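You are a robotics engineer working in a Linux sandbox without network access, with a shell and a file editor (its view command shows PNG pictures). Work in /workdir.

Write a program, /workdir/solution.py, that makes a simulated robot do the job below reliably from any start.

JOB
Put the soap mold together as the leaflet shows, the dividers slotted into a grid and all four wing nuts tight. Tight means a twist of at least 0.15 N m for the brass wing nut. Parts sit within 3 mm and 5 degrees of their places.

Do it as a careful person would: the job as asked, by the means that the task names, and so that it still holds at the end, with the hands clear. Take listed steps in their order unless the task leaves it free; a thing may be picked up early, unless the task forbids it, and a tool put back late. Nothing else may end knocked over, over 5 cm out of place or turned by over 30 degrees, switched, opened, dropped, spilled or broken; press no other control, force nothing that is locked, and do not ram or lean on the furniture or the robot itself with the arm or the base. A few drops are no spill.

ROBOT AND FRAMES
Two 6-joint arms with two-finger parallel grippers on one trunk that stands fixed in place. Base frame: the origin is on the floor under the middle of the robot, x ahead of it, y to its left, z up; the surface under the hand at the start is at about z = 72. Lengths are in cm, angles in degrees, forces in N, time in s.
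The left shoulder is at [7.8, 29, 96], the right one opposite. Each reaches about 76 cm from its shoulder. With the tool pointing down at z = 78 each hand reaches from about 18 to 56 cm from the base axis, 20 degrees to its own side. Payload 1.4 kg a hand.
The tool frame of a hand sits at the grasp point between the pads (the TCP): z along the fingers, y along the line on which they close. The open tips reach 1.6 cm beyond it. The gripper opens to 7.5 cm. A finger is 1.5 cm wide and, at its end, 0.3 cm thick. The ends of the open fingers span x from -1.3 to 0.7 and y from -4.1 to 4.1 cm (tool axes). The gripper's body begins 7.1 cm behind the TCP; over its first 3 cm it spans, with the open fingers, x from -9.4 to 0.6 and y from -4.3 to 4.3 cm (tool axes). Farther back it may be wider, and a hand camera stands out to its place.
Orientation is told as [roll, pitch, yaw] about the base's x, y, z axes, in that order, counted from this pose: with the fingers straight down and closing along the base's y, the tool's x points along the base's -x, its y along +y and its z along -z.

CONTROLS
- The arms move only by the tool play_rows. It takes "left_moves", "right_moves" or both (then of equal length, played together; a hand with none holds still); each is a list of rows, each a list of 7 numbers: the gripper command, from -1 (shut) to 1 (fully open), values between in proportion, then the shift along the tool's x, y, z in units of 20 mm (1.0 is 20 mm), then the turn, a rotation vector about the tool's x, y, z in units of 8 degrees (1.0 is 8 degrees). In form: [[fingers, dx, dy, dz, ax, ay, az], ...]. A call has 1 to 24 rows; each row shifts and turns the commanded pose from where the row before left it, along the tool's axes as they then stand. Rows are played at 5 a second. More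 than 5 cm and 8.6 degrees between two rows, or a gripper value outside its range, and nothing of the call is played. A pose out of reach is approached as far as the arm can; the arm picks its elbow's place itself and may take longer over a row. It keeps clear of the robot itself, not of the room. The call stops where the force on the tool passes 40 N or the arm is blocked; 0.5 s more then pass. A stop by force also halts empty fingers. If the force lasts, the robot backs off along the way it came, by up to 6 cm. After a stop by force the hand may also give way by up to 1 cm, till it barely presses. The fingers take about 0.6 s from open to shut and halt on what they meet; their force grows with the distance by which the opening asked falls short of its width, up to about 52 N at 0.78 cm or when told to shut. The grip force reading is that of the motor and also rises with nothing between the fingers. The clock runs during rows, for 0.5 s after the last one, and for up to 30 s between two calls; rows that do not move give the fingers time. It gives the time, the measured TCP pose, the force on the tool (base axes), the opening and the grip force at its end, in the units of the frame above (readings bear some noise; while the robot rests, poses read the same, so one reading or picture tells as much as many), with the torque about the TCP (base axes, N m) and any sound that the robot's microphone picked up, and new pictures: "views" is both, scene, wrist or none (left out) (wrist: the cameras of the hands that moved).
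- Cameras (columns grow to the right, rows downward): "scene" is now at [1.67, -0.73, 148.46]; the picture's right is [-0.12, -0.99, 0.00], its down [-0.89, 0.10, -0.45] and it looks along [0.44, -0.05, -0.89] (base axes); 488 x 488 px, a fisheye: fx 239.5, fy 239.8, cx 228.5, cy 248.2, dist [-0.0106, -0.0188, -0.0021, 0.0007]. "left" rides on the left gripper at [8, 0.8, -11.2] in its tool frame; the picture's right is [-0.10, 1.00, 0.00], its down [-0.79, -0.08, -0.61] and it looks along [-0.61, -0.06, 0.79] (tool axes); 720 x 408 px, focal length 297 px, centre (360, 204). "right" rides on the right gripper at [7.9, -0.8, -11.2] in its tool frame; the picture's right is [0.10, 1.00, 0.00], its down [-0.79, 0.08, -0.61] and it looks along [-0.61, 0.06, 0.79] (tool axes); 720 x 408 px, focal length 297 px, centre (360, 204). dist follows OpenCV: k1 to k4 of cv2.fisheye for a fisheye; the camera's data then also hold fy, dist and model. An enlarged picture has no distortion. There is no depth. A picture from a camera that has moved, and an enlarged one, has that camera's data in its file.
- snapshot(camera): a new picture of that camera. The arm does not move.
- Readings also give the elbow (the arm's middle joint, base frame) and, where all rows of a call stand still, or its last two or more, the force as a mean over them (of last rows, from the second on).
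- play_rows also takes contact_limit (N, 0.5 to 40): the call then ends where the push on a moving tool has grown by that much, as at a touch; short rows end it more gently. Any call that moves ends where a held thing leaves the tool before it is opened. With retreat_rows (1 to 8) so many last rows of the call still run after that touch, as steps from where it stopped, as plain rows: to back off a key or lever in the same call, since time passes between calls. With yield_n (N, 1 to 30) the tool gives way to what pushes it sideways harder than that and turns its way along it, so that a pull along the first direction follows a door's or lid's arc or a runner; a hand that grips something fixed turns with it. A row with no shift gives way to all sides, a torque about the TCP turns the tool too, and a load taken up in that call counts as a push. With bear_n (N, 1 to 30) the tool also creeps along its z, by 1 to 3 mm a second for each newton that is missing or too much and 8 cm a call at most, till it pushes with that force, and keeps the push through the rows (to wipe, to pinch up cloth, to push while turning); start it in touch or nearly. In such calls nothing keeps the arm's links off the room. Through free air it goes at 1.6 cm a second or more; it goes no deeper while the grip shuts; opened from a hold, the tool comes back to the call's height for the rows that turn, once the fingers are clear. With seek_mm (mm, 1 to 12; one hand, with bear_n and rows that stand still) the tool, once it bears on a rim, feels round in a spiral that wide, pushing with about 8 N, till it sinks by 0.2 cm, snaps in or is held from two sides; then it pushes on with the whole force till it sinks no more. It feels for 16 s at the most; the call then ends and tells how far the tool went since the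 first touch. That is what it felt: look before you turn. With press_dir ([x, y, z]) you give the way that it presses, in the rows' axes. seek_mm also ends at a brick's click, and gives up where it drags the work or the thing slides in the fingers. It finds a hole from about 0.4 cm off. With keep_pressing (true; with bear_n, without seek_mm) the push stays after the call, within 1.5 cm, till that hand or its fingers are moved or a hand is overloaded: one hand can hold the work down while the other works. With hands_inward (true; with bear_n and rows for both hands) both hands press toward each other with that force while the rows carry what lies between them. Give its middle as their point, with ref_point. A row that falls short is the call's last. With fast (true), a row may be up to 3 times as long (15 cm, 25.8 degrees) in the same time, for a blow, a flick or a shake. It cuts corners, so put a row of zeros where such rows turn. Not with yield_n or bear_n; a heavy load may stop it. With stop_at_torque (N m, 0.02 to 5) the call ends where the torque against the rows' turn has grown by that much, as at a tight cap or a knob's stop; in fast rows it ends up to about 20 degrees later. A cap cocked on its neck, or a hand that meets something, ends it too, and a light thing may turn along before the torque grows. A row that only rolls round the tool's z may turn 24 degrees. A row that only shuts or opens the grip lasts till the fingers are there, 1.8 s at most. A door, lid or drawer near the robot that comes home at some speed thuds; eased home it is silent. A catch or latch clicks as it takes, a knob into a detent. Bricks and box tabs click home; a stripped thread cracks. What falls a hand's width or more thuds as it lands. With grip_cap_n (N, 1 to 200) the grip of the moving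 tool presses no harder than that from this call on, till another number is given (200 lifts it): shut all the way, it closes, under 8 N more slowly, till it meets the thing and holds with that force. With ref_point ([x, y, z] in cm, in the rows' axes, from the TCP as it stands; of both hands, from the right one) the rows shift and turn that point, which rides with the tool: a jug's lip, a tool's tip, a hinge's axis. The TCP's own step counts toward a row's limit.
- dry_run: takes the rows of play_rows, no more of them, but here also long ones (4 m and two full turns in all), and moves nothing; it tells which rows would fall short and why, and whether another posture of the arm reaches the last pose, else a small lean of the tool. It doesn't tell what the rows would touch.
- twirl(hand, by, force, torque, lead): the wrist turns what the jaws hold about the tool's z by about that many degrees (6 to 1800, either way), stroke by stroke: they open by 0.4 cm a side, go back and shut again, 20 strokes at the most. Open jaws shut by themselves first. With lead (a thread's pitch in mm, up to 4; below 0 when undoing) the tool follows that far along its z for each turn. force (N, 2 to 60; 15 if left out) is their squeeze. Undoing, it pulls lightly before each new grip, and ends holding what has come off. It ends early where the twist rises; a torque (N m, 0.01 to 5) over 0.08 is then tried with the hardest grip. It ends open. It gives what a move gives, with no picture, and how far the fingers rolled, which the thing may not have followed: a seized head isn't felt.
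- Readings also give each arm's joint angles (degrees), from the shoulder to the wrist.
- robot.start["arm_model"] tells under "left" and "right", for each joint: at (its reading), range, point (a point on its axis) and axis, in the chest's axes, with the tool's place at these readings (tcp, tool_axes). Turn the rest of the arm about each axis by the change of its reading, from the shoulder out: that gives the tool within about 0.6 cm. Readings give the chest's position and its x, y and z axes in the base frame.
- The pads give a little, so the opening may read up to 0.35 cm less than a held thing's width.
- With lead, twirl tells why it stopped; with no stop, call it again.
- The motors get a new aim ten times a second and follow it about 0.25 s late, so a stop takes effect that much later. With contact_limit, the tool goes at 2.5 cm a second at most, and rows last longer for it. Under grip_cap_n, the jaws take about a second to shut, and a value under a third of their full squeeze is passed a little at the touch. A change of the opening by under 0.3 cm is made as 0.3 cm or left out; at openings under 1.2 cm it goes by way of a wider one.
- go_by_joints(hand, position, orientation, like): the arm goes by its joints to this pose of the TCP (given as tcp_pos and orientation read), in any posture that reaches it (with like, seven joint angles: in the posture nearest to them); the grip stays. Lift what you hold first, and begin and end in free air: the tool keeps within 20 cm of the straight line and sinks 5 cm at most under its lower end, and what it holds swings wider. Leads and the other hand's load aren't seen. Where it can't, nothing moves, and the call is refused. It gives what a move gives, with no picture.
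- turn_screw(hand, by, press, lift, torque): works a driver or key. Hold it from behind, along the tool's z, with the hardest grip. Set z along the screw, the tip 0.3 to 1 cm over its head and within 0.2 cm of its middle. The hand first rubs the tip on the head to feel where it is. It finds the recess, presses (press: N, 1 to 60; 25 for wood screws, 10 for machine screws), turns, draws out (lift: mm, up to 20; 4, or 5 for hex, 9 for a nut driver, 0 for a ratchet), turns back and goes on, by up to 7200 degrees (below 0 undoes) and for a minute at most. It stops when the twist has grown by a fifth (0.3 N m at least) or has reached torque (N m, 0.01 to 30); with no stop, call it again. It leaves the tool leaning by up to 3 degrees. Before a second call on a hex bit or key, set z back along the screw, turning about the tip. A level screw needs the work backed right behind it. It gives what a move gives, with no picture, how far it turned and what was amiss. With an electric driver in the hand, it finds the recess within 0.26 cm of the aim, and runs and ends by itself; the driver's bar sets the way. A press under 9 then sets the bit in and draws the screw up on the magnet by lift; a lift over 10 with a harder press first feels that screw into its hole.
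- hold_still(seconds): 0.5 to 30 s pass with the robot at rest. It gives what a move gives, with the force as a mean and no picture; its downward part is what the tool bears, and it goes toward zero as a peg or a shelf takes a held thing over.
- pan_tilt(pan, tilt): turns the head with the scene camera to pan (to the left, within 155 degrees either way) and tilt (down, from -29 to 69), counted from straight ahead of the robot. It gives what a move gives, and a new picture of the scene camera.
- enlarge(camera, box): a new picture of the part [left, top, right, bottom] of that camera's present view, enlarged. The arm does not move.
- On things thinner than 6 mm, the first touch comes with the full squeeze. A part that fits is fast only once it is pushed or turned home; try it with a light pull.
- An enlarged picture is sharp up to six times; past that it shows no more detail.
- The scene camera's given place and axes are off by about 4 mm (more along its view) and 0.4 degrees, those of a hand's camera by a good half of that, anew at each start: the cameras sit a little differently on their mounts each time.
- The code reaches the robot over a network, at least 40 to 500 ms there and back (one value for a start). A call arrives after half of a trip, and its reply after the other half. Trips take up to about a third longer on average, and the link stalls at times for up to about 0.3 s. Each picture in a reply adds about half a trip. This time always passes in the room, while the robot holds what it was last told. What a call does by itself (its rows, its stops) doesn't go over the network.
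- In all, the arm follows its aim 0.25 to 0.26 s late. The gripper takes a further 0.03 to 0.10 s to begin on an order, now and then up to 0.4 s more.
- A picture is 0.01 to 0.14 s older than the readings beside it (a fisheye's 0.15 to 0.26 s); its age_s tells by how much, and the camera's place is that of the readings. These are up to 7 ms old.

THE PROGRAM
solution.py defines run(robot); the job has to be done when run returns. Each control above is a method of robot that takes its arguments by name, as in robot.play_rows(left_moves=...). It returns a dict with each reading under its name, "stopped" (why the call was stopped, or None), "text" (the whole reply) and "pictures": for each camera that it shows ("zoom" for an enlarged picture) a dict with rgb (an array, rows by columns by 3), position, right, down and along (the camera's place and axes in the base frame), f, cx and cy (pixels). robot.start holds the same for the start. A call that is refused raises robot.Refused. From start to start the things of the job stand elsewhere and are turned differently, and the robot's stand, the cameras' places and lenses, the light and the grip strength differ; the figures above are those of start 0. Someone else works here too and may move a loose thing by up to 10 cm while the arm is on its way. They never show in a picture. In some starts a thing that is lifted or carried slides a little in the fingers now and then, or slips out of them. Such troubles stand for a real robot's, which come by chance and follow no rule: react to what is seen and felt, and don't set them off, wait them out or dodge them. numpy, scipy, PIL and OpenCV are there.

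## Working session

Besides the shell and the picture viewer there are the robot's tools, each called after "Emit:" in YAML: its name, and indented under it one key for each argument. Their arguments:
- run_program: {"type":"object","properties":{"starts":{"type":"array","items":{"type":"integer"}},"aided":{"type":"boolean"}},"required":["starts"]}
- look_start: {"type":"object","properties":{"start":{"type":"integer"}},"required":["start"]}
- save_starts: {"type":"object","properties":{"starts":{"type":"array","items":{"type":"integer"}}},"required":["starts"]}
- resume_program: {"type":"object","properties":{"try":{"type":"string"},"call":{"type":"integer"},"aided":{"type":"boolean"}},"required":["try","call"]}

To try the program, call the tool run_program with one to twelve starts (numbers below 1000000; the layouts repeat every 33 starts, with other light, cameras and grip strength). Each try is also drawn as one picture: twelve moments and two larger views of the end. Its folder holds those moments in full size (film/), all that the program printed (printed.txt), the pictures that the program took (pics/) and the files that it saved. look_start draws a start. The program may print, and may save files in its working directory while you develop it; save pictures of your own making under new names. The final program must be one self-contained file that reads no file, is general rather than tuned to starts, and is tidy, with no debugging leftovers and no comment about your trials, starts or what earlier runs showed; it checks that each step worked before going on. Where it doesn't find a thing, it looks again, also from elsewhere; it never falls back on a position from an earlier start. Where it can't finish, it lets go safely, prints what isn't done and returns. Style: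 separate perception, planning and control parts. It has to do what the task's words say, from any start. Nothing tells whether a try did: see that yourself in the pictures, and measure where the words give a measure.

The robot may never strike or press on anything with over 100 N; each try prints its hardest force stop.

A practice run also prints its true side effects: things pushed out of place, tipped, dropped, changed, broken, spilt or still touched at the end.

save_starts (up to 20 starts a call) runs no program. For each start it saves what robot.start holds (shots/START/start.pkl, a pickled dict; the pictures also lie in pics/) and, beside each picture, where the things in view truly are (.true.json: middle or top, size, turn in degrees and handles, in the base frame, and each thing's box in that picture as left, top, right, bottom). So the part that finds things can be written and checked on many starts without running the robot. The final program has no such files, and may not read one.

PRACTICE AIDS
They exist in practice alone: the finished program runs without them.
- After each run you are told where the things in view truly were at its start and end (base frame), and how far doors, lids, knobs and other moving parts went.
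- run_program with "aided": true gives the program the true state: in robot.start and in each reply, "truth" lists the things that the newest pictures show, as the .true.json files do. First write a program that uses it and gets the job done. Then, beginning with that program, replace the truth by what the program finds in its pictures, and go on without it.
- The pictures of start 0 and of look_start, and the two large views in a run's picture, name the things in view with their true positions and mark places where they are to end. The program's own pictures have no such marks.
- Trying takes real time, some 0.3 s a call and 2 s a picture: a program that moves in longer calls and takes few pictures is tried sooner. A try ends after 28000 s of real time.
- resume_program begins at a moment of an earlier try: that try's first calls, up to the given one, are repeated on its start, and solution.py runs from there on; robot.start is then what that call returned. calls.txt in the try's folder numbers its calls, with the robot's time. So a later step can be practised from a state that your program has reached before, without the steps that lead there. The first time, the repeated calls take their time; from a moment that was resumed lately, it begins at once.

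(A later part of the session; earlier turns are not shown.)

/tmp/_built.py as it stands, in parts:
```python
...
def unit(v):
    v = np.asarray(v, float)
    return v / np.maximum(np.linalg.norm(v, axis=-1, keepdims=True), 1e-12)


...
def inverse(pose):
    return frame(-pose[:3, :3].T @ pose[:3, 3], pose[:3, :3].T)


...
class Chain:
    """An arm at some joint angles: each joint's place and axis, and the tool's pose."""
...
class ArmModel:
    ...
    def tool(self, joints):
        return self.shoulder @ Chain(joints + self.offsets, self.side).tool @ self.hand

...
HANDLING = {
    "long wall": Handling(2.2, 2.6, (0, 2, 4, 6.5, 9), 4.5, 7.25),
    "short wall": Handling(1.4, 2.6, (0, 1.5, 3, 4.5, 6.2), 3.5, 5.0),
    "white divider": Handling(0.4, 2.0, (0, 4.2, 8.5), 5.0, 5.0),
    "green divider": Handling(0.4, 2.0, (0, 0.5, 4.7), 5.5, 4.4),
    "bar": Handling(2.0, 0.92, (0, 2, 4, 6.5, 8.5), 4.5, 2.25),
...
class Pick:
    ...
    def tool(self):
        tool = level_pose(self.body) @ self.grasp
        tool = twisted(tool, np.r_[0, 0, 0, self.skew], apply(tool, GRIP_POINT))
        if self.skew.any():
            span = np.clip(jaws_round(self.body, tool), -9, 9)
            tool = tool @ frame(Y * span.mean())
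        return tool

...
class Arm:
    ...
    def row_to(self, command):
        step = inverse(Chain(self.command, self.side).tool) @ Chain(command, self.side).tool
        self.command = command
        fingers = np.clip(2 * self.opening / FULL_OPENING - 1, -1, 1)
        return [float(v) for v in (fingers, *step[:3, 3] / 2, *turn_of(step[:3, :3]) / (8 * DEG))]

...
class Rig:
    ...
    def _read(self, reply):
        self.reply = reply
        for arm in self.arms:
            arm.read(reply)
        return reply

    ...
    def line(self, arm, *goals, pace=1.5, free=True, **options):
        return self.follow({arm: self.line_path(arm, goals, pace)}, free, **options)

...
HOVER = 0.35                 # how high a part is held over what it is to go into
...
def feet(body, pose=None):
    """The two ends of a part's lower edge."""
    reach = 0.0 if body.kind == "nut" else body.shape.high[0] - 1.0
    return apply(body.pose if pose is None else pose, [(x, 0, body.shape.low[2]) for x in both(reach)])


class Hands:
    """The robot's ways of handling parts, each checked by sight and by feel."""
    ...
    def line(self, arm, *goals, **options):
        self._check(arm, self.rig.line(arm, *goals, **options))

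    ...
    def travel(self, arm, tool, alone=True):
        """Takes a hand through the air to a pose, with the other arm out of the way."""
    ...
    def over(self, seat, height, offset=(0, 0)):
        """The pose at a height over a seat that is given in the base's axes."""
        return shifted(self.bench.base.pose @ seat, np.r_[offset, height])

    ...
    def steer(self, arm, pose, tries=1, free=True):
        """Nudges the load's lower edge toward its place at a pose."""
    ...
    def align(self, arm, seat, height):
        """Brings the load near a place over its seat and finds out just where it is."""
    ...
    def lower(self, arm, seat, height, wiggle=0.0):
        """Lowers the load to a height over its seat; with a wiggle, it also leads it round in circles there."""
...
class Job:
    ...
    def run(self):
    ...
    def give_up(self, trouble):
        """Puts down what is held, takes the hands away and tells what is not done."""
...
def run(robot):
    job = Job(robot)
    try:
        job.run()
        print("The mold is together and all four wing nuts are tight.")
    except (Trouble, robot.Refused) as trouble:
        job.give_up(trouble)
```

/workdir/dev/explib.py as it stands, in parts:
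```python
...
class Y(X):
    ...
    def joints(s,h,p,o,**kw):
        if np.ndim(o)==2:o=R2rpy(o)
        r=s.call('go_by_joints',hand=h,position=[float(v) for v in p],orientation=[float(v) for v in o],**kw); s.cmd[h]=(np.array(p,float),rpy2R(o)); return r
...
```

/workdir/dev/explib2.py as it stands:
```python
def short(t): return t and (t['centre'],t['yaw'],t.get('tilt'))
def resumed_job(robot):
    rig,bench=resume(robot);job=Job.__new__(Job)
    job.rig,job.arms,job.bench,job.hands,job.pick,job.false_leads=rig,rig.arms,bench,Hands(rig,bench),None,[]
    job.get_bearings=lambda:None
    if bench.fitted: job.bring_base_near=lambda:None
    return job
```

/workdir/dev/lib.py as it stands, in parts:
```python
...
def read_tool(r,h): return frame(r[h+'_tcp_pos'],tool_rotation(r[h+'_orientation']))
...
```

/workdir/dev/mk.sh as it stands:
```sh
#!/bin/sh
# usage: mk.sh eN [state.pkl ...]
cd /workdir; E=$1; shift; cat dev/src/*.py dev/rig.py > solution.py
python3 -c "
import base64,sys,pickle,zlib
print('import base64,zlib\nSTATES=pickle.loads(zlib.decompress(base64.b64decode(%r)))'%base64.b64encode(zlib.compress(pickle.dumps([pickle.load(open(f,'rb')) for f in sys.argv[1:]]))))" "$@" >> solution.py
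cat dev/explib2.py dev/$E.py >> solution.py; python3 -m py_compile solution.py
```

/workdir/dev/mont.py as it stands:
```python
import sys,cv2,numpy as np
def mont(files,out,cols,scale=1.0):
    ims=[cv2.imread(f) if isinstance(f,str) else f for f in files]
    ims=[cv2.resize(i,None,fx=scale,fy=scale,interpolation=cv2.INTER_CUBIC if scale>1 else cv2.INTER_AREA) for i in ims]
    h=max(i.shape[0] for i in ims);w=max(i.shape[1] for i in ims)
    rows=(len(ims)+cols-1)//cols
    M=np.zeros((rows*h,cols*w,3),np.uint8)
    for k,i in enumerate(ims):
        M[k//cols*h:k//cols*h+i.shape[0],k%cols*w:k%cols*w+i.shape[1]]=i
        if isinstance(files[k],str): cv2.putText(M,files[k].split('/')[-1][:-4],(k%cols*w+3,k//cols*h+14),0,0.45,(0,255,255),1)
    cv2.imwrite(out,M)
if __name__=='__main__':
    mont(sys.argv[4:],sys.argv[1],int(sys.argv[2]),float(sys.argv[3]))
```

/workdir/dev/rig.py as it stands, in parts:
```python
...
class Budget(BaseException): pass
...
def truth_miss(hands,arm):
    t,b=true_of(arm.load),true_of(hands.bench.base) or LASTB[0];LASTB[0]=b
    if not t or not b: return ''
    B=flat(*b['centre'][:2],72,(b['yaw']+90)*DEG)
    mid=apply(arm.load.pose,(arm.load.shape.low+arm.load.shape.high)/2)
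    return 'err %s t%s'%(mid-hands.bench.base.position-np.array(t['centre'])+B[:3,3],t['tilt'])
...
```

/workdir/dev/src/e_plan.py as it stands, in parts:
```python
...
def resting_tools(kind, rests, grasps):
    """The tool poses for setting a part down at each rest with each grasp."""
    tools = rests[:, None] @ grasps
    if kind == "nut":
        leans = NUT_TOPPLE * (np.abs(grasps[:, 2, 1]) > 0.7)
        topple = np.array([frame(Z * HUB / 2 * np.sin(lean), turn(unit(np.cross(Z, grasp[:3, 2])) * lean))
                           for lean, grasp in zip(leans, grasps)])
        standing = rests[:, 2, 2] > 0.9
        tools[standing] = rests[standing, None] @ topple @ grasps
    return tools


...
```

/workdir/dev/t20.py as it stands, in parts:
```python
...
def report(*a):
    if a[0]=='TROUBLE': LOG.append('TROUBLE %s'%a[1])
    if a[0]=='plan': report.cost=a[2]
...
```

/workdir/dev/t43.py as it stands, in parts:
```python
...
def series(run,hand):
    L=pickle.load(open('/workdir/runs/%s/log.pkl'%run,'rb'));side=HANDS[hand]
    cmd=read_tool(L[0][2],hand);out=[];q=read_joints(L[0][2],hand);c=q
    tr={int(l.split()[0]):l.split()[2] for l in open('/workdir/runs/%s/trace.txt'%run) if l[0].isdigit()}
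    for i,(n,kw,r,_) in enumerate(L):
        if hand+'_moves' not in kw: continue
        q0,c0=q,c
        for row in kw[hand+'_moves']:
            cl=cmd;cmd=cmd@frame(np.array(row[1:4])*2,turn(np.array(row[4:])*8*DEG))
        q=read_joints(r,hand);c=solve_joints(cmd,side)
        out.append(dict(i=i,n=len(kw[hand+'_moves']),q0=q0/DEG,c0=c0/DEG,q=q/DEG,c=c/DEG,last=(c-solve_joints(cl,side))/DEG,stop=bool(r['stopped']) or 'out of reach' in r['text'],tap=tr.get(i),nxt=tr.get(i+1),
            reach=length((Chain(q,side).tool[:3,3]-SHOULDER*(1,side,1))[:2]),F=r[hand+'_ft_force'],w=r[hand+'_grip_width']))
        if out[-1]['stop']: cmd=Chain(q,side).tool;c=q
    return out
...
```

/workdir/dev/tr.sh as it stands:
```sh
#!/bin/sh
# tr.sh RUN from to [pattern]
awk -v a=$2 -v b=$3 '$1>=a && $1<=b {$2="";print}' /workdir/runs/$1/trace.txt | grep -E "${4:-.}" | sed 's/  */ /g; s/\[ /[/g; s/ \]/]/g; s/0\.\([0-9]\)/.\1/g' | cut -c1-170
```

```bash
cd /workdir; cat > dev/e25.py <<'E'
def seek(self,arm,newtons,mm,rows=3):
    rig=self.rig;down=Chain(arm.joints,arm.side).tool[:3,:3].T@(-Z)
    down=arm.tool[:3,:3].T@(-Z)
    row=arm.row_to(arm.command)
    t=rig.reply['time']
    reply=rig._read(rig.robot.play_rows(**{arm.hand+'_moves':[row]*rows},bear_n=newtons,seek_mm=mm,press_dir=[float(v) for v in down]))
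    arm.command,arm.drive=arm.joints.copy(),np.zeros(6)
    report('   text','%.1fs'%(reply['time']-t),reply[arm.hand+'_ft_force'],reply['stopped'],[l for l in reply['text'].split('\n') if not l.startswith(('left_','right_','time','chest','head','truth'))])
_enter=Hands.enter
def enter(self,arm,seat):
    kind=arm.load.kind;level=HANDLING[kind].level;body=arm.load
    self.grasp=inverse(arm.hold)
    self.travel(arm,self.over(seat,level+1.3)@inverse(arm.hold))
    f=lambda:(feet(body)-feet(body,self.over(seat,level))).ravel()
    for k,r in enumerate((0,.2,.2,.3,.3,.4)):
        off=r*np.array([np.cos(2.4*k),np.sin(2.4*k)])
        self.align(arm,seat,level+HOVER+.1)
        self.steer(arm,self.over(seat,level+.25,off),3)
        a=f();seek(self,arm,8,5)
        report('  seek',off,a,f(),truth_miss(self,arm))
        self.lower(arm,seat,level+HOVER+.2)
    COUNT[0]+=1
    if COUNT[0]>=COUNT[1]: raise Budget('enough')
    _enter(self,arm,seat)
COUNT=[0,3]
Hands.enter=enter
def go(robot):
    MAX_CALLS[0]=330;MAX_WALL[0]=900
    job=resumed_job(robot)
    try: job.run();print('DONE')
    except Trouble as e: job.give_up(e)
E
sh dev/mk.sh e25 runs/036_start12/state_0049_drawn.pkl runs/036_start1/state_0511_green_divider.pkl runs/036_start1/state_0252_short_wall.pkl
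```

```text
(no output)
```

Emit:
resume_program:
  try: "036_start12"
  call: 49
  aided: true

```text
start 12: the program ran to its end; ended at 777 s after 291 calls; force stops 0; side effects: soap end1 is still touched; picture: runs/039_start12/film.png
truly, at the start (base frame, cm): long mold wall middle [52.7, 27.9, 74.5], turned -6.0 degrees; short mold wall middle [55.5, -23.6, 74.5], turned -96.0 degrees; dark clamp bar middle [30.9, -31.9, 72.6], turned 100.0 degrees; long mold wall middle [53.0, 33.6, 74.5], turned 0.0 degrees; short mold wall middle [69.9, -20.4, 74.5], turned 14.0 degrees; dark clamp bar middle [48.2, 51.4, 72.6], turned -180.0 degrees; long white divider middle [46.5, 45.1, 75.0], turned 2.0 degrees; long white divider middle [46.6, 40.9, 75.0], turned 2.0 degrees; short green divider middle [44.1, -13.6, 75.0], turned 5.0 degrees; short green divider middle [44.4, -17.8, 75.0], turned 5.0 degrees; short green divider middle [44.8, -22.0, 75.0], turned 5.0 degrees; short green divider middle [45.1, -26.2, 75.0], turned 5.0 degrees; brass wing nut middle [35.4, 27.9, 72.7], turned -26.0 degrees; brass wing nut middle [37.6, 0.2, 72.7], turned -15.0 degrees; brass wing nut middle [68.3, 8.7, 72.7], turned -94.0 degrees; brass wing nut middle [28.9, -18.5, 72.7], turned 130.0 degrees
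truly, at the end (base frame, cm): long mold wall middle [24.3, 4.8, 76.9], turned 89.0 degrees; short mold wall middle [32.7, -6.7, 81.7], turned 179.0 degrees; dark clamp bar middle [30.9, -31.9, 72.6], turned 100.0 degrees; long mold wall middle [41.0, 4.5, 76.9], turned -91.0 degrees; short mold wall middle [69.9, -20.4, 74.5], turned 14.0 degrees; dark clamp bar middle [48.2, 51.4, 72.6], turned -180.0 degrees; long white divider middle [46.5, 45.1, 75.0], turned 2.0 degrees; long white divider middle [46.6, 40.9, 75.0], turned 2.0 degrees; short green divider middle [44.1, -13.6, 75.0], turned 5.0 degrees; short green divider middle [44.4, -17.8, 75.0], turned 5.0 degrees; short green divider middle [44.8, -22.0, 75.0], turned 5.0 degrees; short green divider middle [45.1, -26.2, 75.0], turned 5.0 degrees; brass wing nut middle [53.1, -43.9, 72.7], turned 86.0 degrees; brass wing nut middle [28.9, -18.5, 72.7], turned 130.0 degrees; soap mold base middle [32.6, 4.7, 76.8], turned -91.0 degrees; wide divider holder middle [44.6, -19.9, 73.0], turned -85.0 degrees
BUDGET enough
wall 759 s, cpu 37 s, 292 calls
```

```bash
cd /workdir; sh dev/tr.sh 039_start12 0 300 "text|seek|FITTED|take|TROU" | cut -c1-330 | sed 's/The tool //'; grep text runs/039_start12/trace.txt | head -2
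```

```text
21 take left long wall [-.01 -.02 0. 0. 0. .05] skew [0. 0. 0.]
29 text 12.9s [.1, .7, 3.2] None ["left joints allow a turn about the tool's z of: [6.0, -18.0]"]
29 seek [0. 0.] [-.06 -.02 .26 -.02 -.02 .15] [-.01 .02 -7.23 .03 .02 -7.18]
46 text 18.3s [4.3, -.3, 8.3] None ["left joints allow a turn about the tool's z of: [6.0, -18.0]", 'the left tool went since the first touch: [-.01, -.02, -.05]']
46 seek [-.15 .14] [-.49 .39 .25 -.53 .39 -.03] [-.36 .22 -.21 -.53 .22 -.23] err [-.02 -.11 -.26] t2
53 text 12.3s [-1.2, -.2, .1] stopped in row 3 (left hand): it sank and bears again, or is held from two sides; the commanded pose is now the measured one ["left joints a
53 seek [.02 -.2] [-.31 .07 -.07 -.23 .07 -.04] [.2 -.05 -2.14 -.01 .13 .84] err [.17 .2 -.21] t3
63 text 19.1s [3.4, .0, 11.1] None ["left joints allow a turn about the tool's z of: [6.0, -18.0]", 'the left tool went since the first touch: [-.01, -.04, -.03]']
63 seek [.18 .24] [.07 .4 .22 .05 .4 -.04] [.38 -.03 -.34 .41 -.03 -.04] err [-.13 -.24 -.24] t3
70 text 17.3s [1.1, -1.9, 8.3] None ["left joints allow a turn about the tool's z of: [6.0, -18.0]", 'the left tool went since the first touch: [-.17, -.02, -.04]']
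70 seek [-.3 -.05] [.17 .06 -.09 .28 .06 -.08] [.24 .23 -.37 .3 .23 -.03] err [.04 .32 -.25] t4
87 text 19.9s [-5.5, .7, 1.0] None ["left joints allow a turn about the tool's z of: [6.0, -18.0]", 'the left tool went since the first touch: [.11, -.17, -.5]']
87 seek [.34 -.21] [-.66 .4 .37 -.51 .41 .02] [-.39 .16 -1.53 -.13 .17 -1.1] err [-.11 .4 -.36] t5
113 FITTED long wall ([42.2, 4.7, 76.9], -89.0, 0)
115 take left long wall [-.01 .1 0. 0. 0. -.07] skew [0. 0. 0.]
130 take left long wall [-.04 .46 0. 0. 0. -.14] skew [0. 0. 0.]
140 text 18.2s [3.3, -1.9, 1.4] None ["left joints allow a turn about the tool's z of: [9.0, -16.0]", 'the left tool went since the first touch: [-.05, -.04, -.02]']
140 seek [0. 0.] [.13 .03 .09 .12 .03 .3] [.3 -.18 -.29 .14 -.19 .1] err [-.17 -.09 -.25] t4
147 text 22.2s [11.3, -1.5, 6.4] None ["left joints allow a turn about the tool's z of: [1.0, -16.0]", 'the left tool went since the first touch: [.0, -.02, -.35]']
147 seek [-.15 .14] [-.12 -.01 -.4 -.2 -.02 -.33] [0. -.02 -7.03 -.01 -.02 -7.49] err [-.12 -.03 -.01] t2
164 text 17.9s [2.8, -.3, 1.0] None ["left joints allow a turn about the tool's z of: [9.0, -16.0]", 'the left tool went since the first touch: [-.06, -.1, -.05]']
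164 seek [.02 -.2] [-.14 -.29 .22 -.09 -.29 .28] [.13 -.8 -.05 -.04 -.8 .15] err [-.28 -.19 -0.] t3
177 text 9.5s [.2, .3, -.3] stopped in row 3 (left hand): it sank and bears again, or is held from two sides; the commanded pose is now the measured one ["left joints all
177 seek [.18 .24] [-.13 .25 -.18 -.18 .25 -.21] [.22 -.02 -6.75 .18 -.04 -7.58] err [.13 -0. .09] t1
187 text 4.3s [-1.6, 1.1, -.1] stopped in row 3 (left hand): it sank and bears again, or is held from two sides; the commanded pose is now the measured one ["left joints 
187 seek [-.3 -.05] [-.44 .16 .14 -.43 .16 .35] [-.04 -.31 -.77 -.17 -.31 -1.02] err [-.03 -.12 .06] t5
197 text 2.1s [1.1, -1.9, 2.2] None ["left joints allow a turn about the tool's z of: [2.0, -16.0]", 'the left tool went since the first touch: [-.21, .04, -7.3]']
197 seek [.34 -.21] [.23 -.14 .16 .22 -.14 .48] [-.02 -.18 -7.08 -.06 -.18 -7.07] err [-.11 -.07 .18] t1
213 FITTED long wall ([24.4, 4.8, 76.9], 89.0, 0)
218 take right short wall [.12 -.12 0. 0. 0. .07] skew [0. 0. 0.]
230 text 21.1s [-1.5, -6.2, 9.8] None ["right joints allow a turn about the tool's z of: [7.0, -16.0]", 'the right tool went since the first touch: [.0, .04, -.15]']
230 seek [0. 0.] [.02 .08 .28 .02 -0. .32] [-.24 .21 -5.14 -.24 .17 -5.27] err [-.16 .08 -.2] t1
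243 text 7.4s [.2, -.3, 1.4] stopped in row 3 (right hand): it sank and bears again, or is held from two sides; the commanded pose is now the measured one ["right joints 
243 seek [-.15 .14] [-.4 .43 .35 -.4 .27 .43] [-.63 .6 -2.49 -.56 .43 -1.09] err [.07 -.05 -.1] t14
253 text 6.3s [-.4, .2, -.3] stopped in row 3 (right hand): it sank and bears again, or is held from two sides; the commanded pose is now the measured one ["right joints 
253 seek [.02 -.2] [.05 -.16 .05 .05 -.19 .16] [.43 .06 -.86 .5 -.1 -2.18] err [-.09 -.05 .27] t14
263 text 4.6s [-1.1, -1.3, .1] stopped in row 3 (right hand): it sank and bears again, or is held from two sides; the commanded pose is now the measured one ["right joint
263 seek [.18 .24] [.26 .31 .13 .26 .33 .03] [.13 .28 -.67 .14 .27 -1.3] err [-.19 .03 .31] t11
273 text 21.5s [5.4, -.8, 11.1] None ["right joints allow a turn about the tool's z of: [8.0, -16.0]", 'the right tool went since the first touch: [-.02, -.07, -.18]']
273 seek [-.3 -.05] [-.25 -.09 .24 -.25 -.05 .36] [-.13 .29 -4.99 -.12 .34 -5.3] err [-.19 .22 -.15] t1
290 text 6.1s [.2, -.2, -.1] stopped in row 3 (right hand): it sank and bears again, or is held from two sides; the commanded pose is now the measured one ["right joints 
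290 seek [.34 -.21] [.38 -.19 .38 .38 -.27 .21] [.28 .02 -1.1 .3 -.12 -1.78] err [-.17 -.08 .26] t14
29 205s    text 12.9s [0.1, 0.7, 3.2] None ["left joints allow a turn about the tool's z of: [60.0, -180.0]"]
46 242s    text 18.3s [4.3, -0.3, 8.3] None ["left joints allow a turn about the tool's z of: [60.0, -180.0]", 'the left tool went since the first touch: [-0.01, -0.02, -0.05]']
```

```bash
cd /workdir/dev; sed -i 's|s/0\\.\\(\[0-9\]\\)/.\\1/g|s/\\b0\\.\\([0-9]\\)/.\\1/g|' tr.sh; cat tr.sh; cat > t47.py <<'E'
import re,glob,sys,numpy as np,cv2
np.set_printoptions(precision=2,suppress=True,linewidth=200)
def taps(run):
    out=[]
    for d in sorted(glob.glob('/workdir/runs/%s_*'%run)):
        kind=hand=None
        for l in open(d+'/trace.txt'):
            w=l.split()
            if len(w)>3 and w[2]=='take': hand=w[3];kind=w[4]
            if len(w)>3 and w[2]=='tap':
                A=[np.array(x.split(),float) for x in re.findall(r'\[([^\]]*)\]',l)]
                err=A.pop() if 'err' in l else np.full(3,np.nan)
                out.append(dict(run=d.split('/')[-1],n=int(w[0]),kind=kind,hand=hand,ok='True' in l,off=A[0],P=[a.reshape(-1,3) for a in A[1:]],err=err))
    return out
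if __name__=='__main__':
    T=taps(sys.argv[1]);ims=[]
    for kind in('long','short','white','green','bar','nut'):
        S=[t for t in T if t['kind']==kind and t['run'] not in('036_start2',) and not(t['run']=='036_start5' and t['n']>460)]
        row=[]
        for mode in(0,1):
            im=np.full((300,300,3),255,np.uint8)
            for g in np.arange(-.5,.51,.1): c=int(150+g*300);cv2.line(im,(c,0),(c,300),(230,)*3 if abs(g)>.01 else (150,)*3);cv2.line(im,(0,c),(300,c),(230,)*3 if abs(g)>.01 else (150,)*3)
            for t in sorted(S,key=lambda t:t['ok']):
                p=t['P'][1].mean(0)-(t['err'] if mode else 0)
                if np.isnan(p).any(): continue
                cv2.circle(im,(int(150-p[1]*300),int(150-p[0]*300)),3,(0,160,0) if t['ok'] else (0,0,255),-1 if t['ok'] else 1)
            cv2.putText(im,kind+(' true' if mode else ' belief'),(3,14),0,.5,(0,0,0));row.append(im)
        ims.append(np.vstack(row))
        D=np.array([t['P'][1].mean(0)-t['P'][0].mean(0) for t in S]);H=np.array([t['P'][0].mean(0)[:2]-t['off'] for t in S])
        E=np.array([t['err'] for t in S])
        print(kind,len(S),sum(t['ok'] for t in S),'hover miss',H.mean(0),H.std(0),'drift',D.mean(0),D.std(0),'err',np.nanmean(E,0),np.nanstd(E,0))
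    cv2.imwrite('/tmp/o.png',np.hstack(ims))
E
python3 t47.py 036
```

```text
#!/bin/sh
# tr.sh RUN from to [pattern]
awk -v a=$2 -v b=$3 '$1>=a && $1<=b {$2="";print}' /workdir/runs/$1/trace.txt | grep -E "${4:-.}" | sed 's/  */ /g; s/\[ /[/g; s/ \]/]/g; s/\b0\.\([0-9]\)/.\1/g' | cut -c1-170
long 126 21 hover miss [ 0.01 -0.  ] [0.06 0.05] drift [ 0.07 -0.05 -0.33] [0.11 0.1  0.15] err [-0.03  0.07 -0.01] [0.06 0.08 0.08]
short 162 19 hover miss [0.   0.01] [0.06 0.04] drift [ 0.11  0.01 -0.42] [0.11 0.1  0.14] err [-0.01  0.01  0.07] [0.08 0.08 0.09]
white 77 18 hover miss [ 0.03 -0.  ] [0.07 0.06] drift [ 0.08 -0.07 -0.41] [0.11 0.11 0.15] err [-0.    0.04  0.04] [0.07 0.08 0.15]
green 210 54 hover miss [ 0.01 -0.  ] [0.09 0.09] drift [ 0.04  0.03 -0.37] [0.1  0.09 0.21] err [-0.36  0.    0.2 ] [0.4  0.09 0.2 ]
bar 135 13 hover miss [ 0.   -0.01] [0.05 0.04] drift [ 0.1 -0.  -0.4] [0.11 0.09 0.14] err [ 0.12 -0.05 -0.13] [0.12 0.11 0.16]
nut 163 18 hover miss [0.01 0.  ] [0.07 0.05] drift [ 0.06 -0.01 -0.28] [0.1  0.08 0.18] err [-0.1  -0.09  0.07] [0.13 0.15 0.19]
```

View /tmp/o.png

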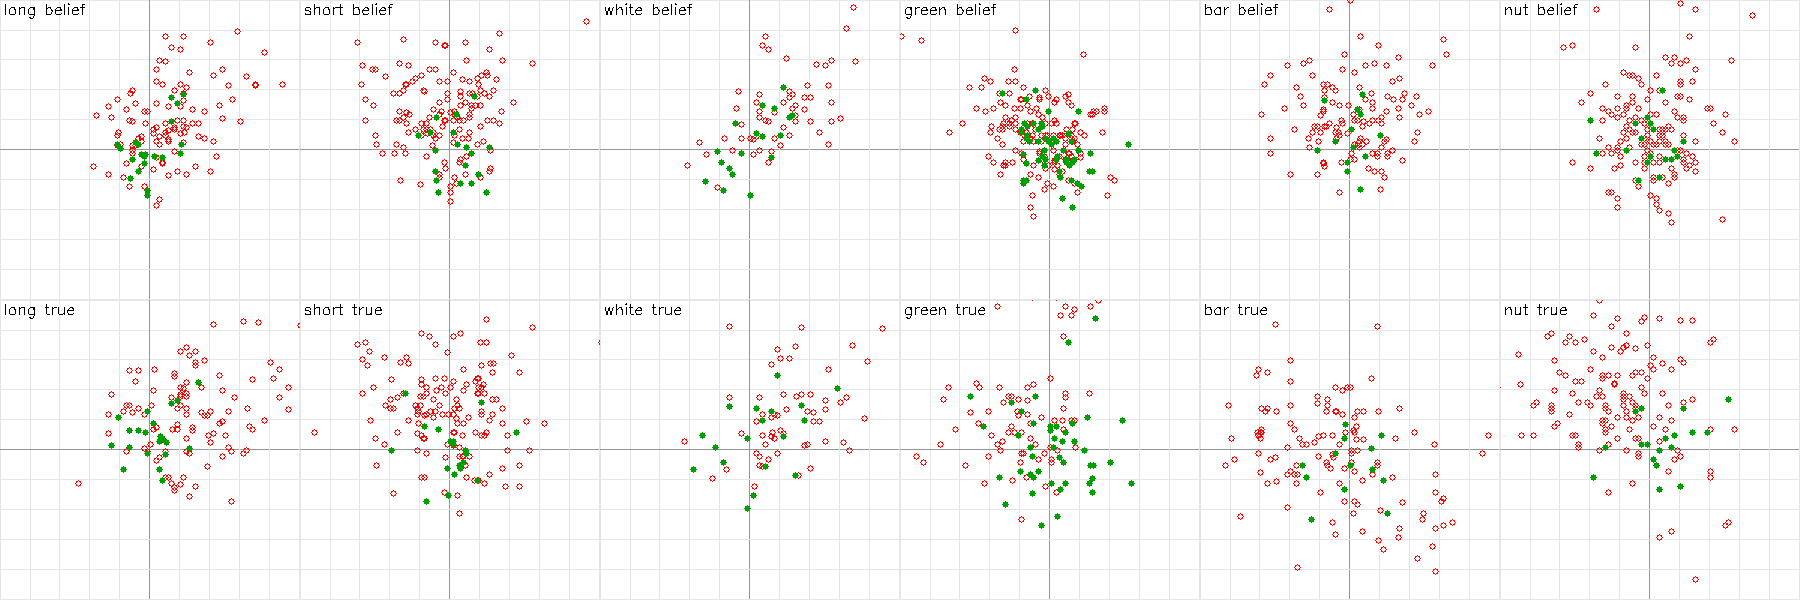

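```bash
cd /workdir; for a in "1 393 450" "4 335 372" "8 325 350" "14 490 545"; do set -- $a; echo == $1; sh dev/tr.sh 036_start$1 $2 $3 "align|tap|home|TROU|take" | sed 's/ False//; s/\[\([^]]*\)\] \[[^]]*\] \[[^]]*\] /[\1] /' | cut -c1-125; done
```

```text
== 1
396 take right green divider [.1 -.04 0. 0. 0. -.12] skew [0. 0. 0.]
403 align .43 .61 [-.05 .05 .79 -.05 .05 .85] [0. .06 .24] err [.02 .02 .07] t1 -22.0
406 align .45 .64 [-.03 .1 -.04 -.03 .11 .09] [0. .09 .1] err [.04 -.03 .08] t1 -21.0
412 tap [0. 0.] [.09 -.07 -.12 .09 -.06 .03] err [-.05 .03 .05] t1
416 tap [-0. 0.] [.08 .03 .15 .09 .08 .27] err [-.04 .13 .01] t1
423 tap [0. -.04] [.07 .01 .17 .07 .03 .27] err [-.05 .09 .12] t1
431 tap [.04 .05] True [0. -.03 .32 0. -.01 .38] [.05 -.18 -1.13 .05 -.23 -1.12] err [-.05 0. .07] t1
432 home 0 [.02 .08 .08 .02 .06 .05] [.8, .9, 3.6] err [.02 -.07 .06] t0
439 home 0 [.13 .12 .56 .13 .13 .62] [-3.2, -3.6, 4.4] err [.02 .07 .59] t0
441 home 0 [.09 .13 .59 .09 .11 .64] [-1.5, -1.5, 6.5] err [.08 .07 .62] t0
443 home .4 [.04 .23 .56 .04 .23 .6] [-4.1, -4.5, 3.2] err [.03 -.03 .58] t1
444 home .7 [.09 .15 .6 .09 .14 .63] [-3.7, -4.2, 3.6] err [-.02 .09 .62] t0
445 home .7 [.06 .16 .6 .06 .15 .63] [-4.1, -3.5, 4.1] err [-.04 .1 .61] t0
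446 home 1.0 [.05 .12 .57 .05 .1 .61] [-4.4, -7.1, 3.2] err [-.05 .07 .59] t0
447 TROUBLE the green divider sticks on the way to its seat
== 4
335 align .58 .57 [-.11 -.26 -.23 -.11 -.25 -.24] [.14 .23 .33] err [.1 .03 .12] t1 16.0
341 tap [0. 0.] [-.05 -.03 -.12 -.05 -.04 -.18] err [.17 -.08 .15] t0
348 tap [-0. 0.] [-.08 -.05 .02 -.08 -0. -.12] err [-.04 -.05 .15] t0
355 tap [0. -.04] True [-.03 -.06 .45 -.03 -.07 .47] [-.12 -.27 -.65 -.12 -.27 -.69] err [.1 -.08 .13] t1
356 home 0 [-.01 -.11 .19 -.01 -.11 .11] [.0, -1.9, 4.7] err [.11 -.03 .15] t1
363 home 0 [0. -.03 .44 0. -.01 .4] [.3, .6, 7.9] err [.13 .16 .42] t0
365 home 0 [-.04 .04 .45 -.04 .05 .44] [-1.7, -1.0, 7.6] err [.08 .22 .45] t0
367 home .4 [.05 .17 .41 .05 .12 .44] [.5, -1.0, 6.5] err [.07 .21 .42] t1
368 home .7 [.05 .18 .36 .05 .04 .42] [.2, -.7, 5.6] err [.06 .17 .39] t1
369 home .7 [.01 .14 .36 .01 .05 .41] [1.3, -.5, 5.2] err [.02 .25 .38] t1
370 home 1.0 [.05 .09 .37 .05 .03 .42] [3.6, -.3, 5.3] err [-.04 .22 .4] t1
371 TROUBLE the green divider sticks on the way to its seat
== 8
325 align .43 .6 [.12 -.04 0. .11 -.05 .09] [-.04 .23 .29] err [-.02 .09 .2] t1 13.0
332 tap [0. 0.] True [.12 .05 .3 .12 .03 .42] [-.1 -.1 -.68 -.1 -.15 -.57] err [-.04 .02 .18] t1
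333 home 0 [.02 -.09 .19 .02 -.08 .24] [.2, .5, 5.2] err [-.01 -.05 .11] t1
340 home 0 [-.05 -.03 .53 -.05 .03 .39] [3.8, .8, 8.0] err [-.06 .14 .46] t0
342 home 0 [.09 .02 .59 .09 0. .6] [-.3, -.3, 7.4] err [.05 .14 .49] t1
344 home .4 [-.04 .2 .56 -.04 .17 .46] [2.3, .5, 5.5] err [-.05 .09 .51] t1
345 home .7 [-.01 .07 .54 -.02 .06 .48] [-.8, -1.1, 6.1] err [-.04 .19 .51] t1
346 home .7 [.02 .1 .52 .02 .08 .48] [-1.5, -1.8, 4.8] err [-.01 .21 .5] t1
347 home 1.0 [0. .07 .52 0. .04 .48] [.0, -.9, 4.6] err [-.02 .18 .5] t1
348 TROUBLE the green divider sticks on the way to its seat
== 14
494 align .74 .62 [-.58 -.08 .55 -.58 -.01 .54] [0. .12 .02] err [-.03 0. .09] t0 13.0
502 tap [0. 0.] True [-.09 -.01 .08 -.09 .01 .12] [-.11 -.26 -.5 -.11 -.26 -.52] [-.22 -.44 -.91 -.22 -.42 -.9
503 home 0 [-.07 .01 .16 -.07 -.01 .14] [-2.0, -2.3, 4.3] err [-.02 .14 .15] t0
510 home 0 [-.13 .16 .58 -.13 .15 .44] [1.5, .1, 3.7] err [-.05 .09 .21] t2
512 home 0 [-.03 -0. .61 -.03 -.01 .61] [-.8, -1.1, 6.8] err [.02 .03 .31] t3
514 home .4 [-.05 .04 .58 -.05 .09 .53] [-1.4, -1.8, 6.3] err [.01 .09 .25] t2
515 home .7 [-.05 .03 .54 -.05 .04 .49] [-1.5, -1.9, 5.6] err [0. .16 .31] t2
516 home .7 [-.06 .05 .47 -.07 .1 .41] [-.7, -2.0, 5.7] err [-0. .11 .24] t1
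517 home 1.0 [-.06 .03 .43 -.06 .09 .36] [2.6, -.7, 4.9] err [0. .1 .29] t1
518 TROUBLE the green divider sticks on the way to its seat
523 align .74 .61 [-.02 .18 .74 -.03 .31 .95] [-.14 -.04 -1.02] err [-.02 .05 .19] t1 12.0
526 align .73 .61 [.05 .11 -.18 .05 .1 -.16] [-.13 -.04 -1.34] err [-0. .03 .18] t0 11.0
533 tap [0. 0.] True [-.05 -.01 .33 -.05 -.02 .3] [-.17 -.25 -.57 -.17 -.27 -.71] err [.01 .2 .26] t2
534 home 0 [.12 -.08 2.23 .12 -.08 2.26] [-1.0, -.2, 17.3] err [.06 .15 .14] t1
536 home 0 [-.04 .05 .21 -.04 .04 .21] [-.4, -.6, 4.3] err [.11 .16 .21] t0
542 take right green divider [.09 -.03 0. 0. 0. -.14] skew [0. 0. 0.]
```

```bash
cd /workdir; grep -h seen runs/036_start*/trace.txt | head -0; for s in 1 4 6 8 9 11 14; do awk '$3=="take"{k=$5} $3=="seen" && k=="green"{printf "%s:%s/%s ",$1,$4,($5=="[" ? $6:$5)} END{print ""}' runs/036_start$s/trace.txt; done; ls runs/036_start1/look_04[34]*; python3 dev/mont.py /tmp/o.png 2 1 runs/036_start1/look_0436_0.jpg runs/036_start1/look_0436_1.jpg
```

```text
322:0.53/[-0.04 346:0.44/[-0.05 393:0.53/[-0.09 436:0.45/0.71 511:0.44/[0.12 
360:0.42/0.49 387:0.42/0.12 394:0.4/[-0.03 414:0.53/0.07 435:0.62/0.15 442:0.46/[-0.11 464:0.59/0.11 471:0.51/[-0.09 
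420:0.51/[-0.07 481:0.35/0.62 515:0.6/[-0.08 554:0.51/[-0.95 581:0.49/[-0.31 
314:0.43/[-0.22 337:0.34/0.53 370:0.36/0.22 427:0.37/0.04 450:0.43/[-0.04 472:0.48/[-0.13 
540:0.52/[0.22 547:0.39/0.02 572:0.22/[-0.03 596:0.09/0.02 632:0.4/0.08 
578:0.54/0.01 598:0.63/0.07 696:0.41/0.72 807:0.74/0.11 830:0.58/0.11 
507:0.37/0.3 540:0.63/0.01 569:0.5/[-0.07 
runs/036_start1/look_0436_0.jpg
runs/036_start1/look_0436_1.jpg
```

View /tmp/o.png

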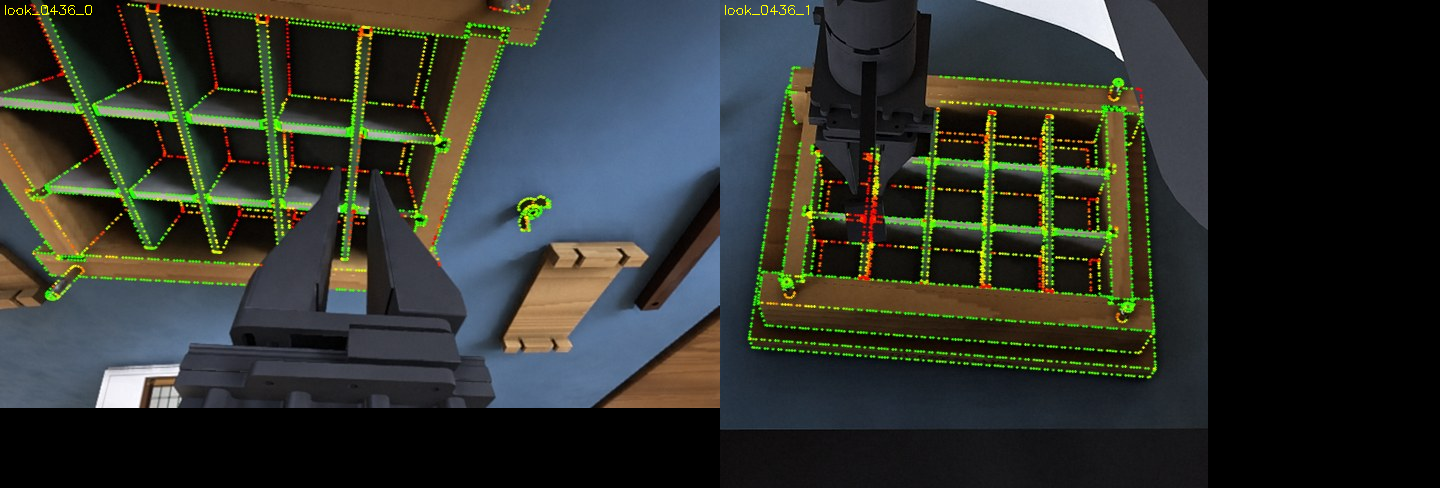

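```bash
cd /workdir; for a in "14 570 680" "5 460 540" "1 618 803" "11 830 1008" "1 1149 1367" "8 740 931"; do set -- $a; echo == $1; sh dev/tr.sh 036_start$1 $2 $3 "align|home|TROU|take|catch" | sed 's/ False//; s/\(align [^ ]* [^ ]*\) \[[^]]*\]/\1/' | cut -c1-125 | head -7; done
```

```text
== 14
571 take right green divider [.09 -.04 0. 0. 0. -.22] skew [0. 0. 0.]
578 align .66 .58 [-.09 -.04 -.21] err [-.15 -.08 .49] t2 3.0
581 align .73 .59 [-.13 -.02 -.07] err [-.21 -.04 .52] t1 2.0
589 home 0 [-.12 0. .73 -.12 .08 .61] [.4, .9, 8.6] err [-.21 .11 .57] t1
591 home 0 [-.08 .02 .75 -.08 .04 .66] [1.4, 2.0, 8.4] err [-.18 .1 .6] t1
593 home .4 [-.14 .14 .73 -.15 .22 .6] [-1.8, -2.6, 3.8] err [-.24 .23 .56] t1
594 home .7 [-.15 .14 .71 -.15 .23 .58] [.3, .2, 5.7] err [-.24 .13 .55] t1
== 5
463 take left bar [.02 -.11 0. 0. 0. .01] skew [0. 0. 0.]
469 align .41 .55 [-.1 -.06 .8] err [4.7 -.13 -.31] t1 2.0
472 align .41 .52 [-.17 -.14 2.31] err [4.46 -.09 -.17] t2 .0
497 align .43 .53 [-.17 -.14 2.61] err [4.46 -.09 -.34] t2 3.0
522 align .43 .57 [-.12 -.13 3.08] err [4.65 -.2 -.28] t1 3.0
== 1
621 take right bar [-.04 .03 0. 0. 0. -.26] skew [0. 0. 0.]
627 align .56 .59 [.13 -.17 .19] err [.12 -.04 -.2] t1 7.0
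630 align .56 .58 [.14 -.19 .63] err [.07 -.04 -.24] t1 6.0
657 align .54 .6 [.11 -.13 .52] err [.05 -.05 -.14] t0 6.0
683 align .54 .59 [.12 -.11 .48] err [.12 -.1 -.18] t1 6.0
705 align .54 .58 [.12 -.12 .38] err [.09 -.06 -.17] t0 6.0
731 align .53 .59 [.12 -.15 .09] err [.12 -.06 -.16] t1 6.0
== 11
833 take right bar [.03 -.07 0. 0. 0. -.21] skew [0. 0. 0.]
839 align .59 .48 [.04 .02 .34] err [.05 -.15 -.15] t0 3.0
842 align .63 .46 [.02 .03 .29] err [.01 -.1 -.09] t1 4.0
867 align .63 .47 [-0. -.01 .7] err [.06 -.19 -.1] t1 4.0
888 align .61 .47 [-.02 -.01 .71] err [.03 -.1 -.06] t1 4.0
914 align .59 .48 [.03 .05 .52] err [0. -.19 -.03] t0 4.0
939 align .6 .49 [.02 .01 .85] err [.02 -.16 -.03] t0 4.0
== 1
1153 take left nut [.18 .25 0. 0. 0. -.86] skew [0. 0. 0.]
1162 align .44 .54 [-.04 .02 -1.07] err [-.21 -.24 .3] t1 -14.0
1166 align .45 .54 [-.05 .03 -1.71] err [-.23 -.3 .33] t0 -14.0
1191 align .47 .54 [-.05 .03 -1.85] err [-.22 -.2 .28] t1 -14.0
1221 align .47 .54 [-.06 .04 -2.32] err [-.24 -.32 .41] t1 -13.0
1248 align .45 .55 [-.07 .04 -2.63] err [-.2 -.28 .4] t1 -13.0
1279 align .48 .54 [-.08 .05 -3.24] err [-.25 -.3 .41] t2 -12.0
== 8
760 align .45 .56 [-.1 -.08 1.51] err [-.12 -.12 .11] t0 -14.0
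787 align .44 .57 [-.09 -.07 1.89] err [-.13 -.19 .1] t1 -14.0
816 align .46 .58 [-.07 -.05 3.14] err [-.18 -.17 .06] t1 -15.0
847 align .46 .56 [-.05 -.04 3.88] err [-.1 -.15 .02] t1 -16.0
875 align .46 .57 [-.04 -.04 4.1] err [-.12 -.16 .01] t1 -16.0
906 align .5 .58 [-.03 -.03 4.63] err [-.19 -.15 .01] t1 -16.0
931 TROUBLE the nut does not go into its seat
```

```bash
cd /workdir; python3 dev/mont.py /tmp/o.png 3 0.85 runs/036_start5/look_0472_0.jpg runs/036_start5/look_0472_1.jpg runs/036_start1/look_0630_0.jpg runs/036_start1/look_1166_0.jpg runs/036_start1/look_1166_1.jpg runs/036_start1/look_1166_2.jpg
```

```text
(no output)
```

View /tmp/o.png

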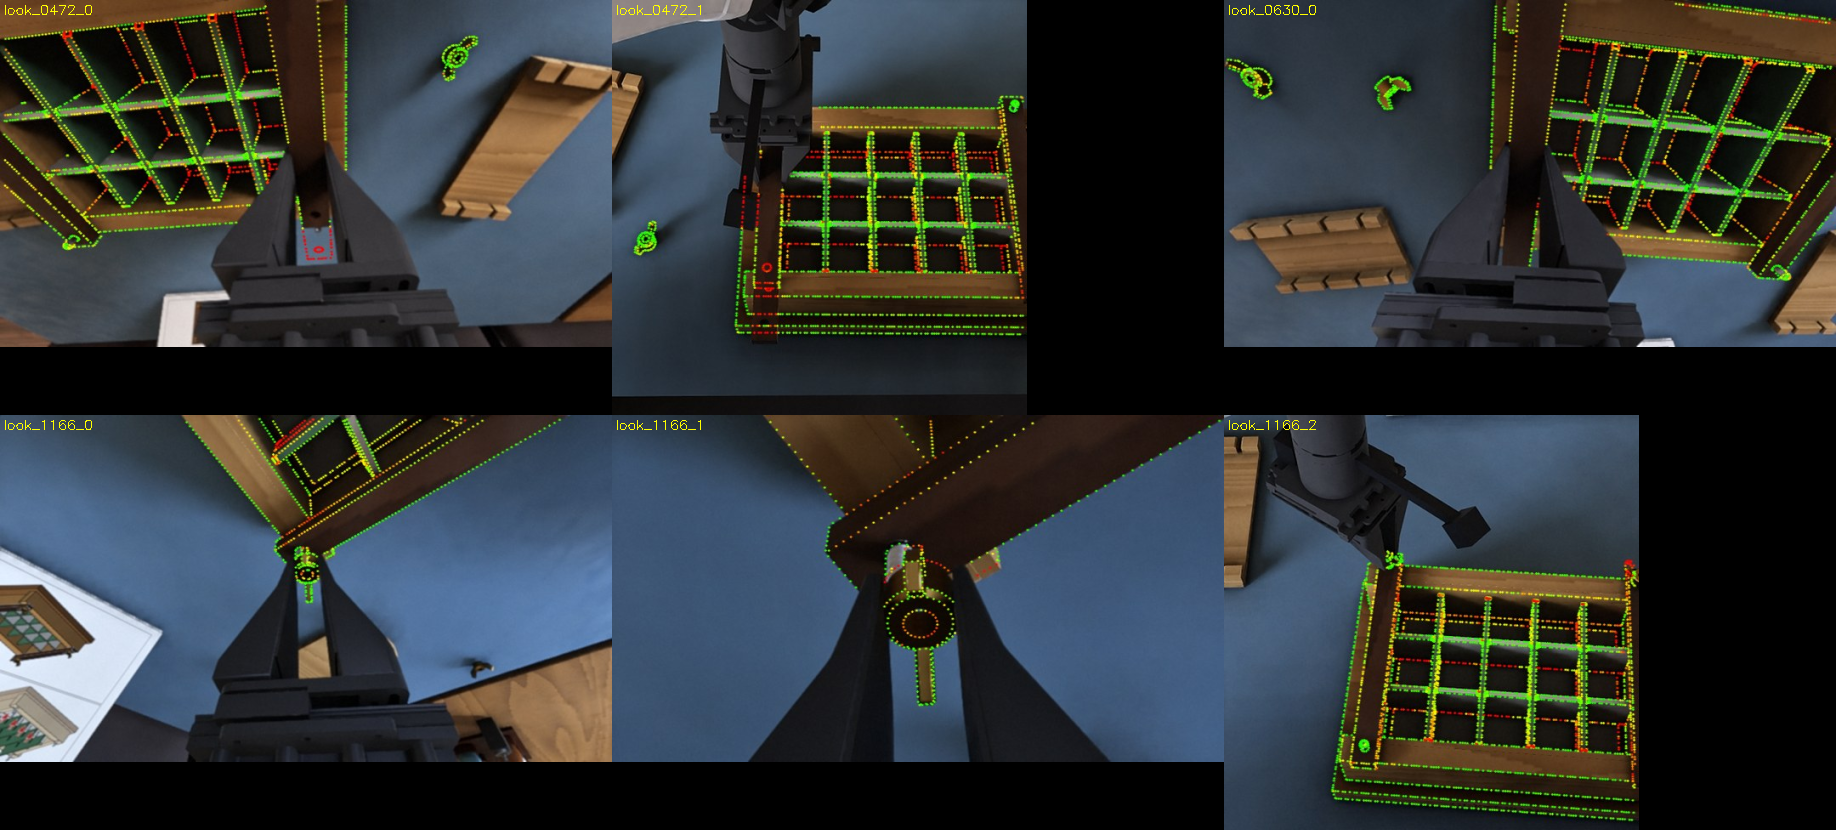

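```bash
cd /workdir/dev; cat > t48.py <<'E'
from lib import *
from t47 import taps
T=taps('036');logs={}
import itertools
rows=[]
for (run,kind,hand),G in itertools.groupby(T,key=lambda t:(t['run'],t['kind'],t['hand'])):
    G=list(G)
    if run not in logs: logs[run]=pickle.load(open('/workdir/runs/%s/log.pkl'%run,'rb'))
    series=[]
    for t in G:
        if not t['off'].any() and (not series or series[-1][-1]['ok'] or len(series[-1])>1): series.append([])
        if not series: series.append([])
        series[-1].append(t)
    for S in series:
        F=[t for t in S if not t['ok'] and not np.isnan(t['err']).any()]
        if len(F)<3: continue
        r=logs[run][F[0]['n']][2];tool=read_tool(r,hand)
        s=unit(tool[:3,:3]@np.array([-8,0,11.2+1.5]));a=unit(s*(1,1,0));c=np.cross(Z,a)
        e=np.mean([t['err'] for t in F],0);h=np.array([t['P'][-1][:,2].mean() for t in F])
        if abs(e[0])>1.5: continue
        rows.append((kind,e@a,e@c,e[2],np.median(h),h.std(),(s@a)/-s[2],len(F),run[9:],F[0]['n']))
for k in('long','short','white','green','bar','nut'):
    print(k,' | '.join('%.2f %.2f z%.2f h%.2f(%.2f) t%.1f'%r[1:7] for r in rows if r[0]==k).replace('0.','.'))
E
python3 t48.py
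```

```text
long -.07 -.04 z-.06 h.05(.08) t.8 | -.10 .01 z-.05 h.04(.10) t.8 | -.13 -.05 z.07 h.13(.09) t.4 | -.14 -.01 z-.07 h-.10(.10) t1.4 | -.13 .00 z-.11 h.02(.02) t.7 | -.00 -.07 z-.01 h.04(.16) t1.3 | -.08 -.01 z-.02 h.02(.08) t1.3 | -.01 .10 z.01 h.07(.01) t.4 | -.02 -.04 z-.04 h-.10(.01) t1.5 | -.14 -.01 z.07 h.01(.13) t.5
short -.06 -.01 z.05 h-.18(.09) t.4 | .04 -.07 z.07 h-.08(.10) t.6 | -.06 .01 z.05 h-.06(.06) t.7 | -.03 .01 z-.02 h-.04(.08) t.6 | -.04 .09 z.15 h.02(.09) t.6 | -.06 -.08 z.14 h.02(.09) t.6 | -.06 .08 z.11 h-.08(.02) t1.1 | .03 .04 z.10 h.00(.11) t.7 | .14 -.09 z.11 h-.11(.07) t.6 | -.02 -.00 z.06 h-.12(.06) t1.9 | -.01 -.02 z.13 h-.03(.08) t.6 | .18 .06 z-.06 h.00(.03) t.6
white -.04 .01 z.04 h-.13(.08) t.6 | -.08 .11 z-.04 h-.14(.09) t.6 | -.08 -.02 z-.10 h-.11(.03) t1.0 | .03 -.03 z.02 h-.04(.09) t1.0 | .09 -.04 z.02 h-.03(.13) t1.0 | .01 .01 z.02 h-.05(.13) t1.0 | .05 -.08 z-.05 h-.04(.11) t1.0 | .06 -.09 z-.05 h-.11(.13) t1.0 | .11 -.06 z-.05 h-.11(.14) t1.0 | -.02 -.06 z.04 h-.09(.02) t1.1 | .06 -.07 z.42 h-.04(.10) t.8 | -.12 -.01 z.03 h-.05(.14) t.8 | -.01 .01 z.03 h.02(.11) t.8
green -.02 .02 z.04 h-.04(.19) t.6 | -.06 .08 z.06 h.21(.12) t.6 | -.13 -.21 z.32 h-.10(.20) t.6 | .14 -.05 z.13 h-.08(.15) t.6 | .08 -.11 z.08 h-.06(.14) t.9 | -.18 -.05 z.47 h-.08(.12) t.8 | -.67 .03 z.43 h.26(.15) t1.3 | -.65 .02 z.35 h-.03(.14) t1.1 | -.73 -.01 z.24 h-.19(.21) t1.1 | -.83 .08 z.17 h-.31(.11) t1.0 | .06 -.04 z-.09 h-.07(.17) t.7 | -.12 .11 z.03 h.08(.10) t1.0 | .03 -.05 z.06 h.08(.11) t.6 | .09 .03 z.16 h-.12(.05) t.6
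bar .10 -.03 z-.18 h-.08(.04) t.6 | .12 -.13 z-.16 h-.09(.09) t.4 | .17 -.04 z-.30 h-.15(.01) t.4 | .05 -.14 z.01 h.05(.10) t.6 | .01 -.10 z.00 h.05(.10) t.6 | .00 .04 z.09 h.02(.13) t.6 | .19 .24 z-.02 h.03(.08) t.6 | .35 .09 z-.42 h-.01(.22) t.6 | .11 .03 z-.08 h-.10(.05) t.8
nut .10 .11 z-.05 h.00(.08) t.6 | -.26 .05 z.31 h.36(.05) t.7 | -.34 .04 z.35 h.36(.10) t.7 | -.03 -.05 z-.13 h-.05(.05) t.6 | .04 -.01 z-.00 h-.11(.03) t.6 | .01 .13 z-.16 h-.08(.01) t.6 | -.18 .00 z.02 h.10(.07) t1.1 | .28 -.25 z-.23 h-.12(.01) t.7 | -.28 .08 z.05 h.09(.08) t.6 | -.12 .04 z.09 h.05(.04) t.7 | .02 .00 z-.10 h-.09(.05) t1.1
```

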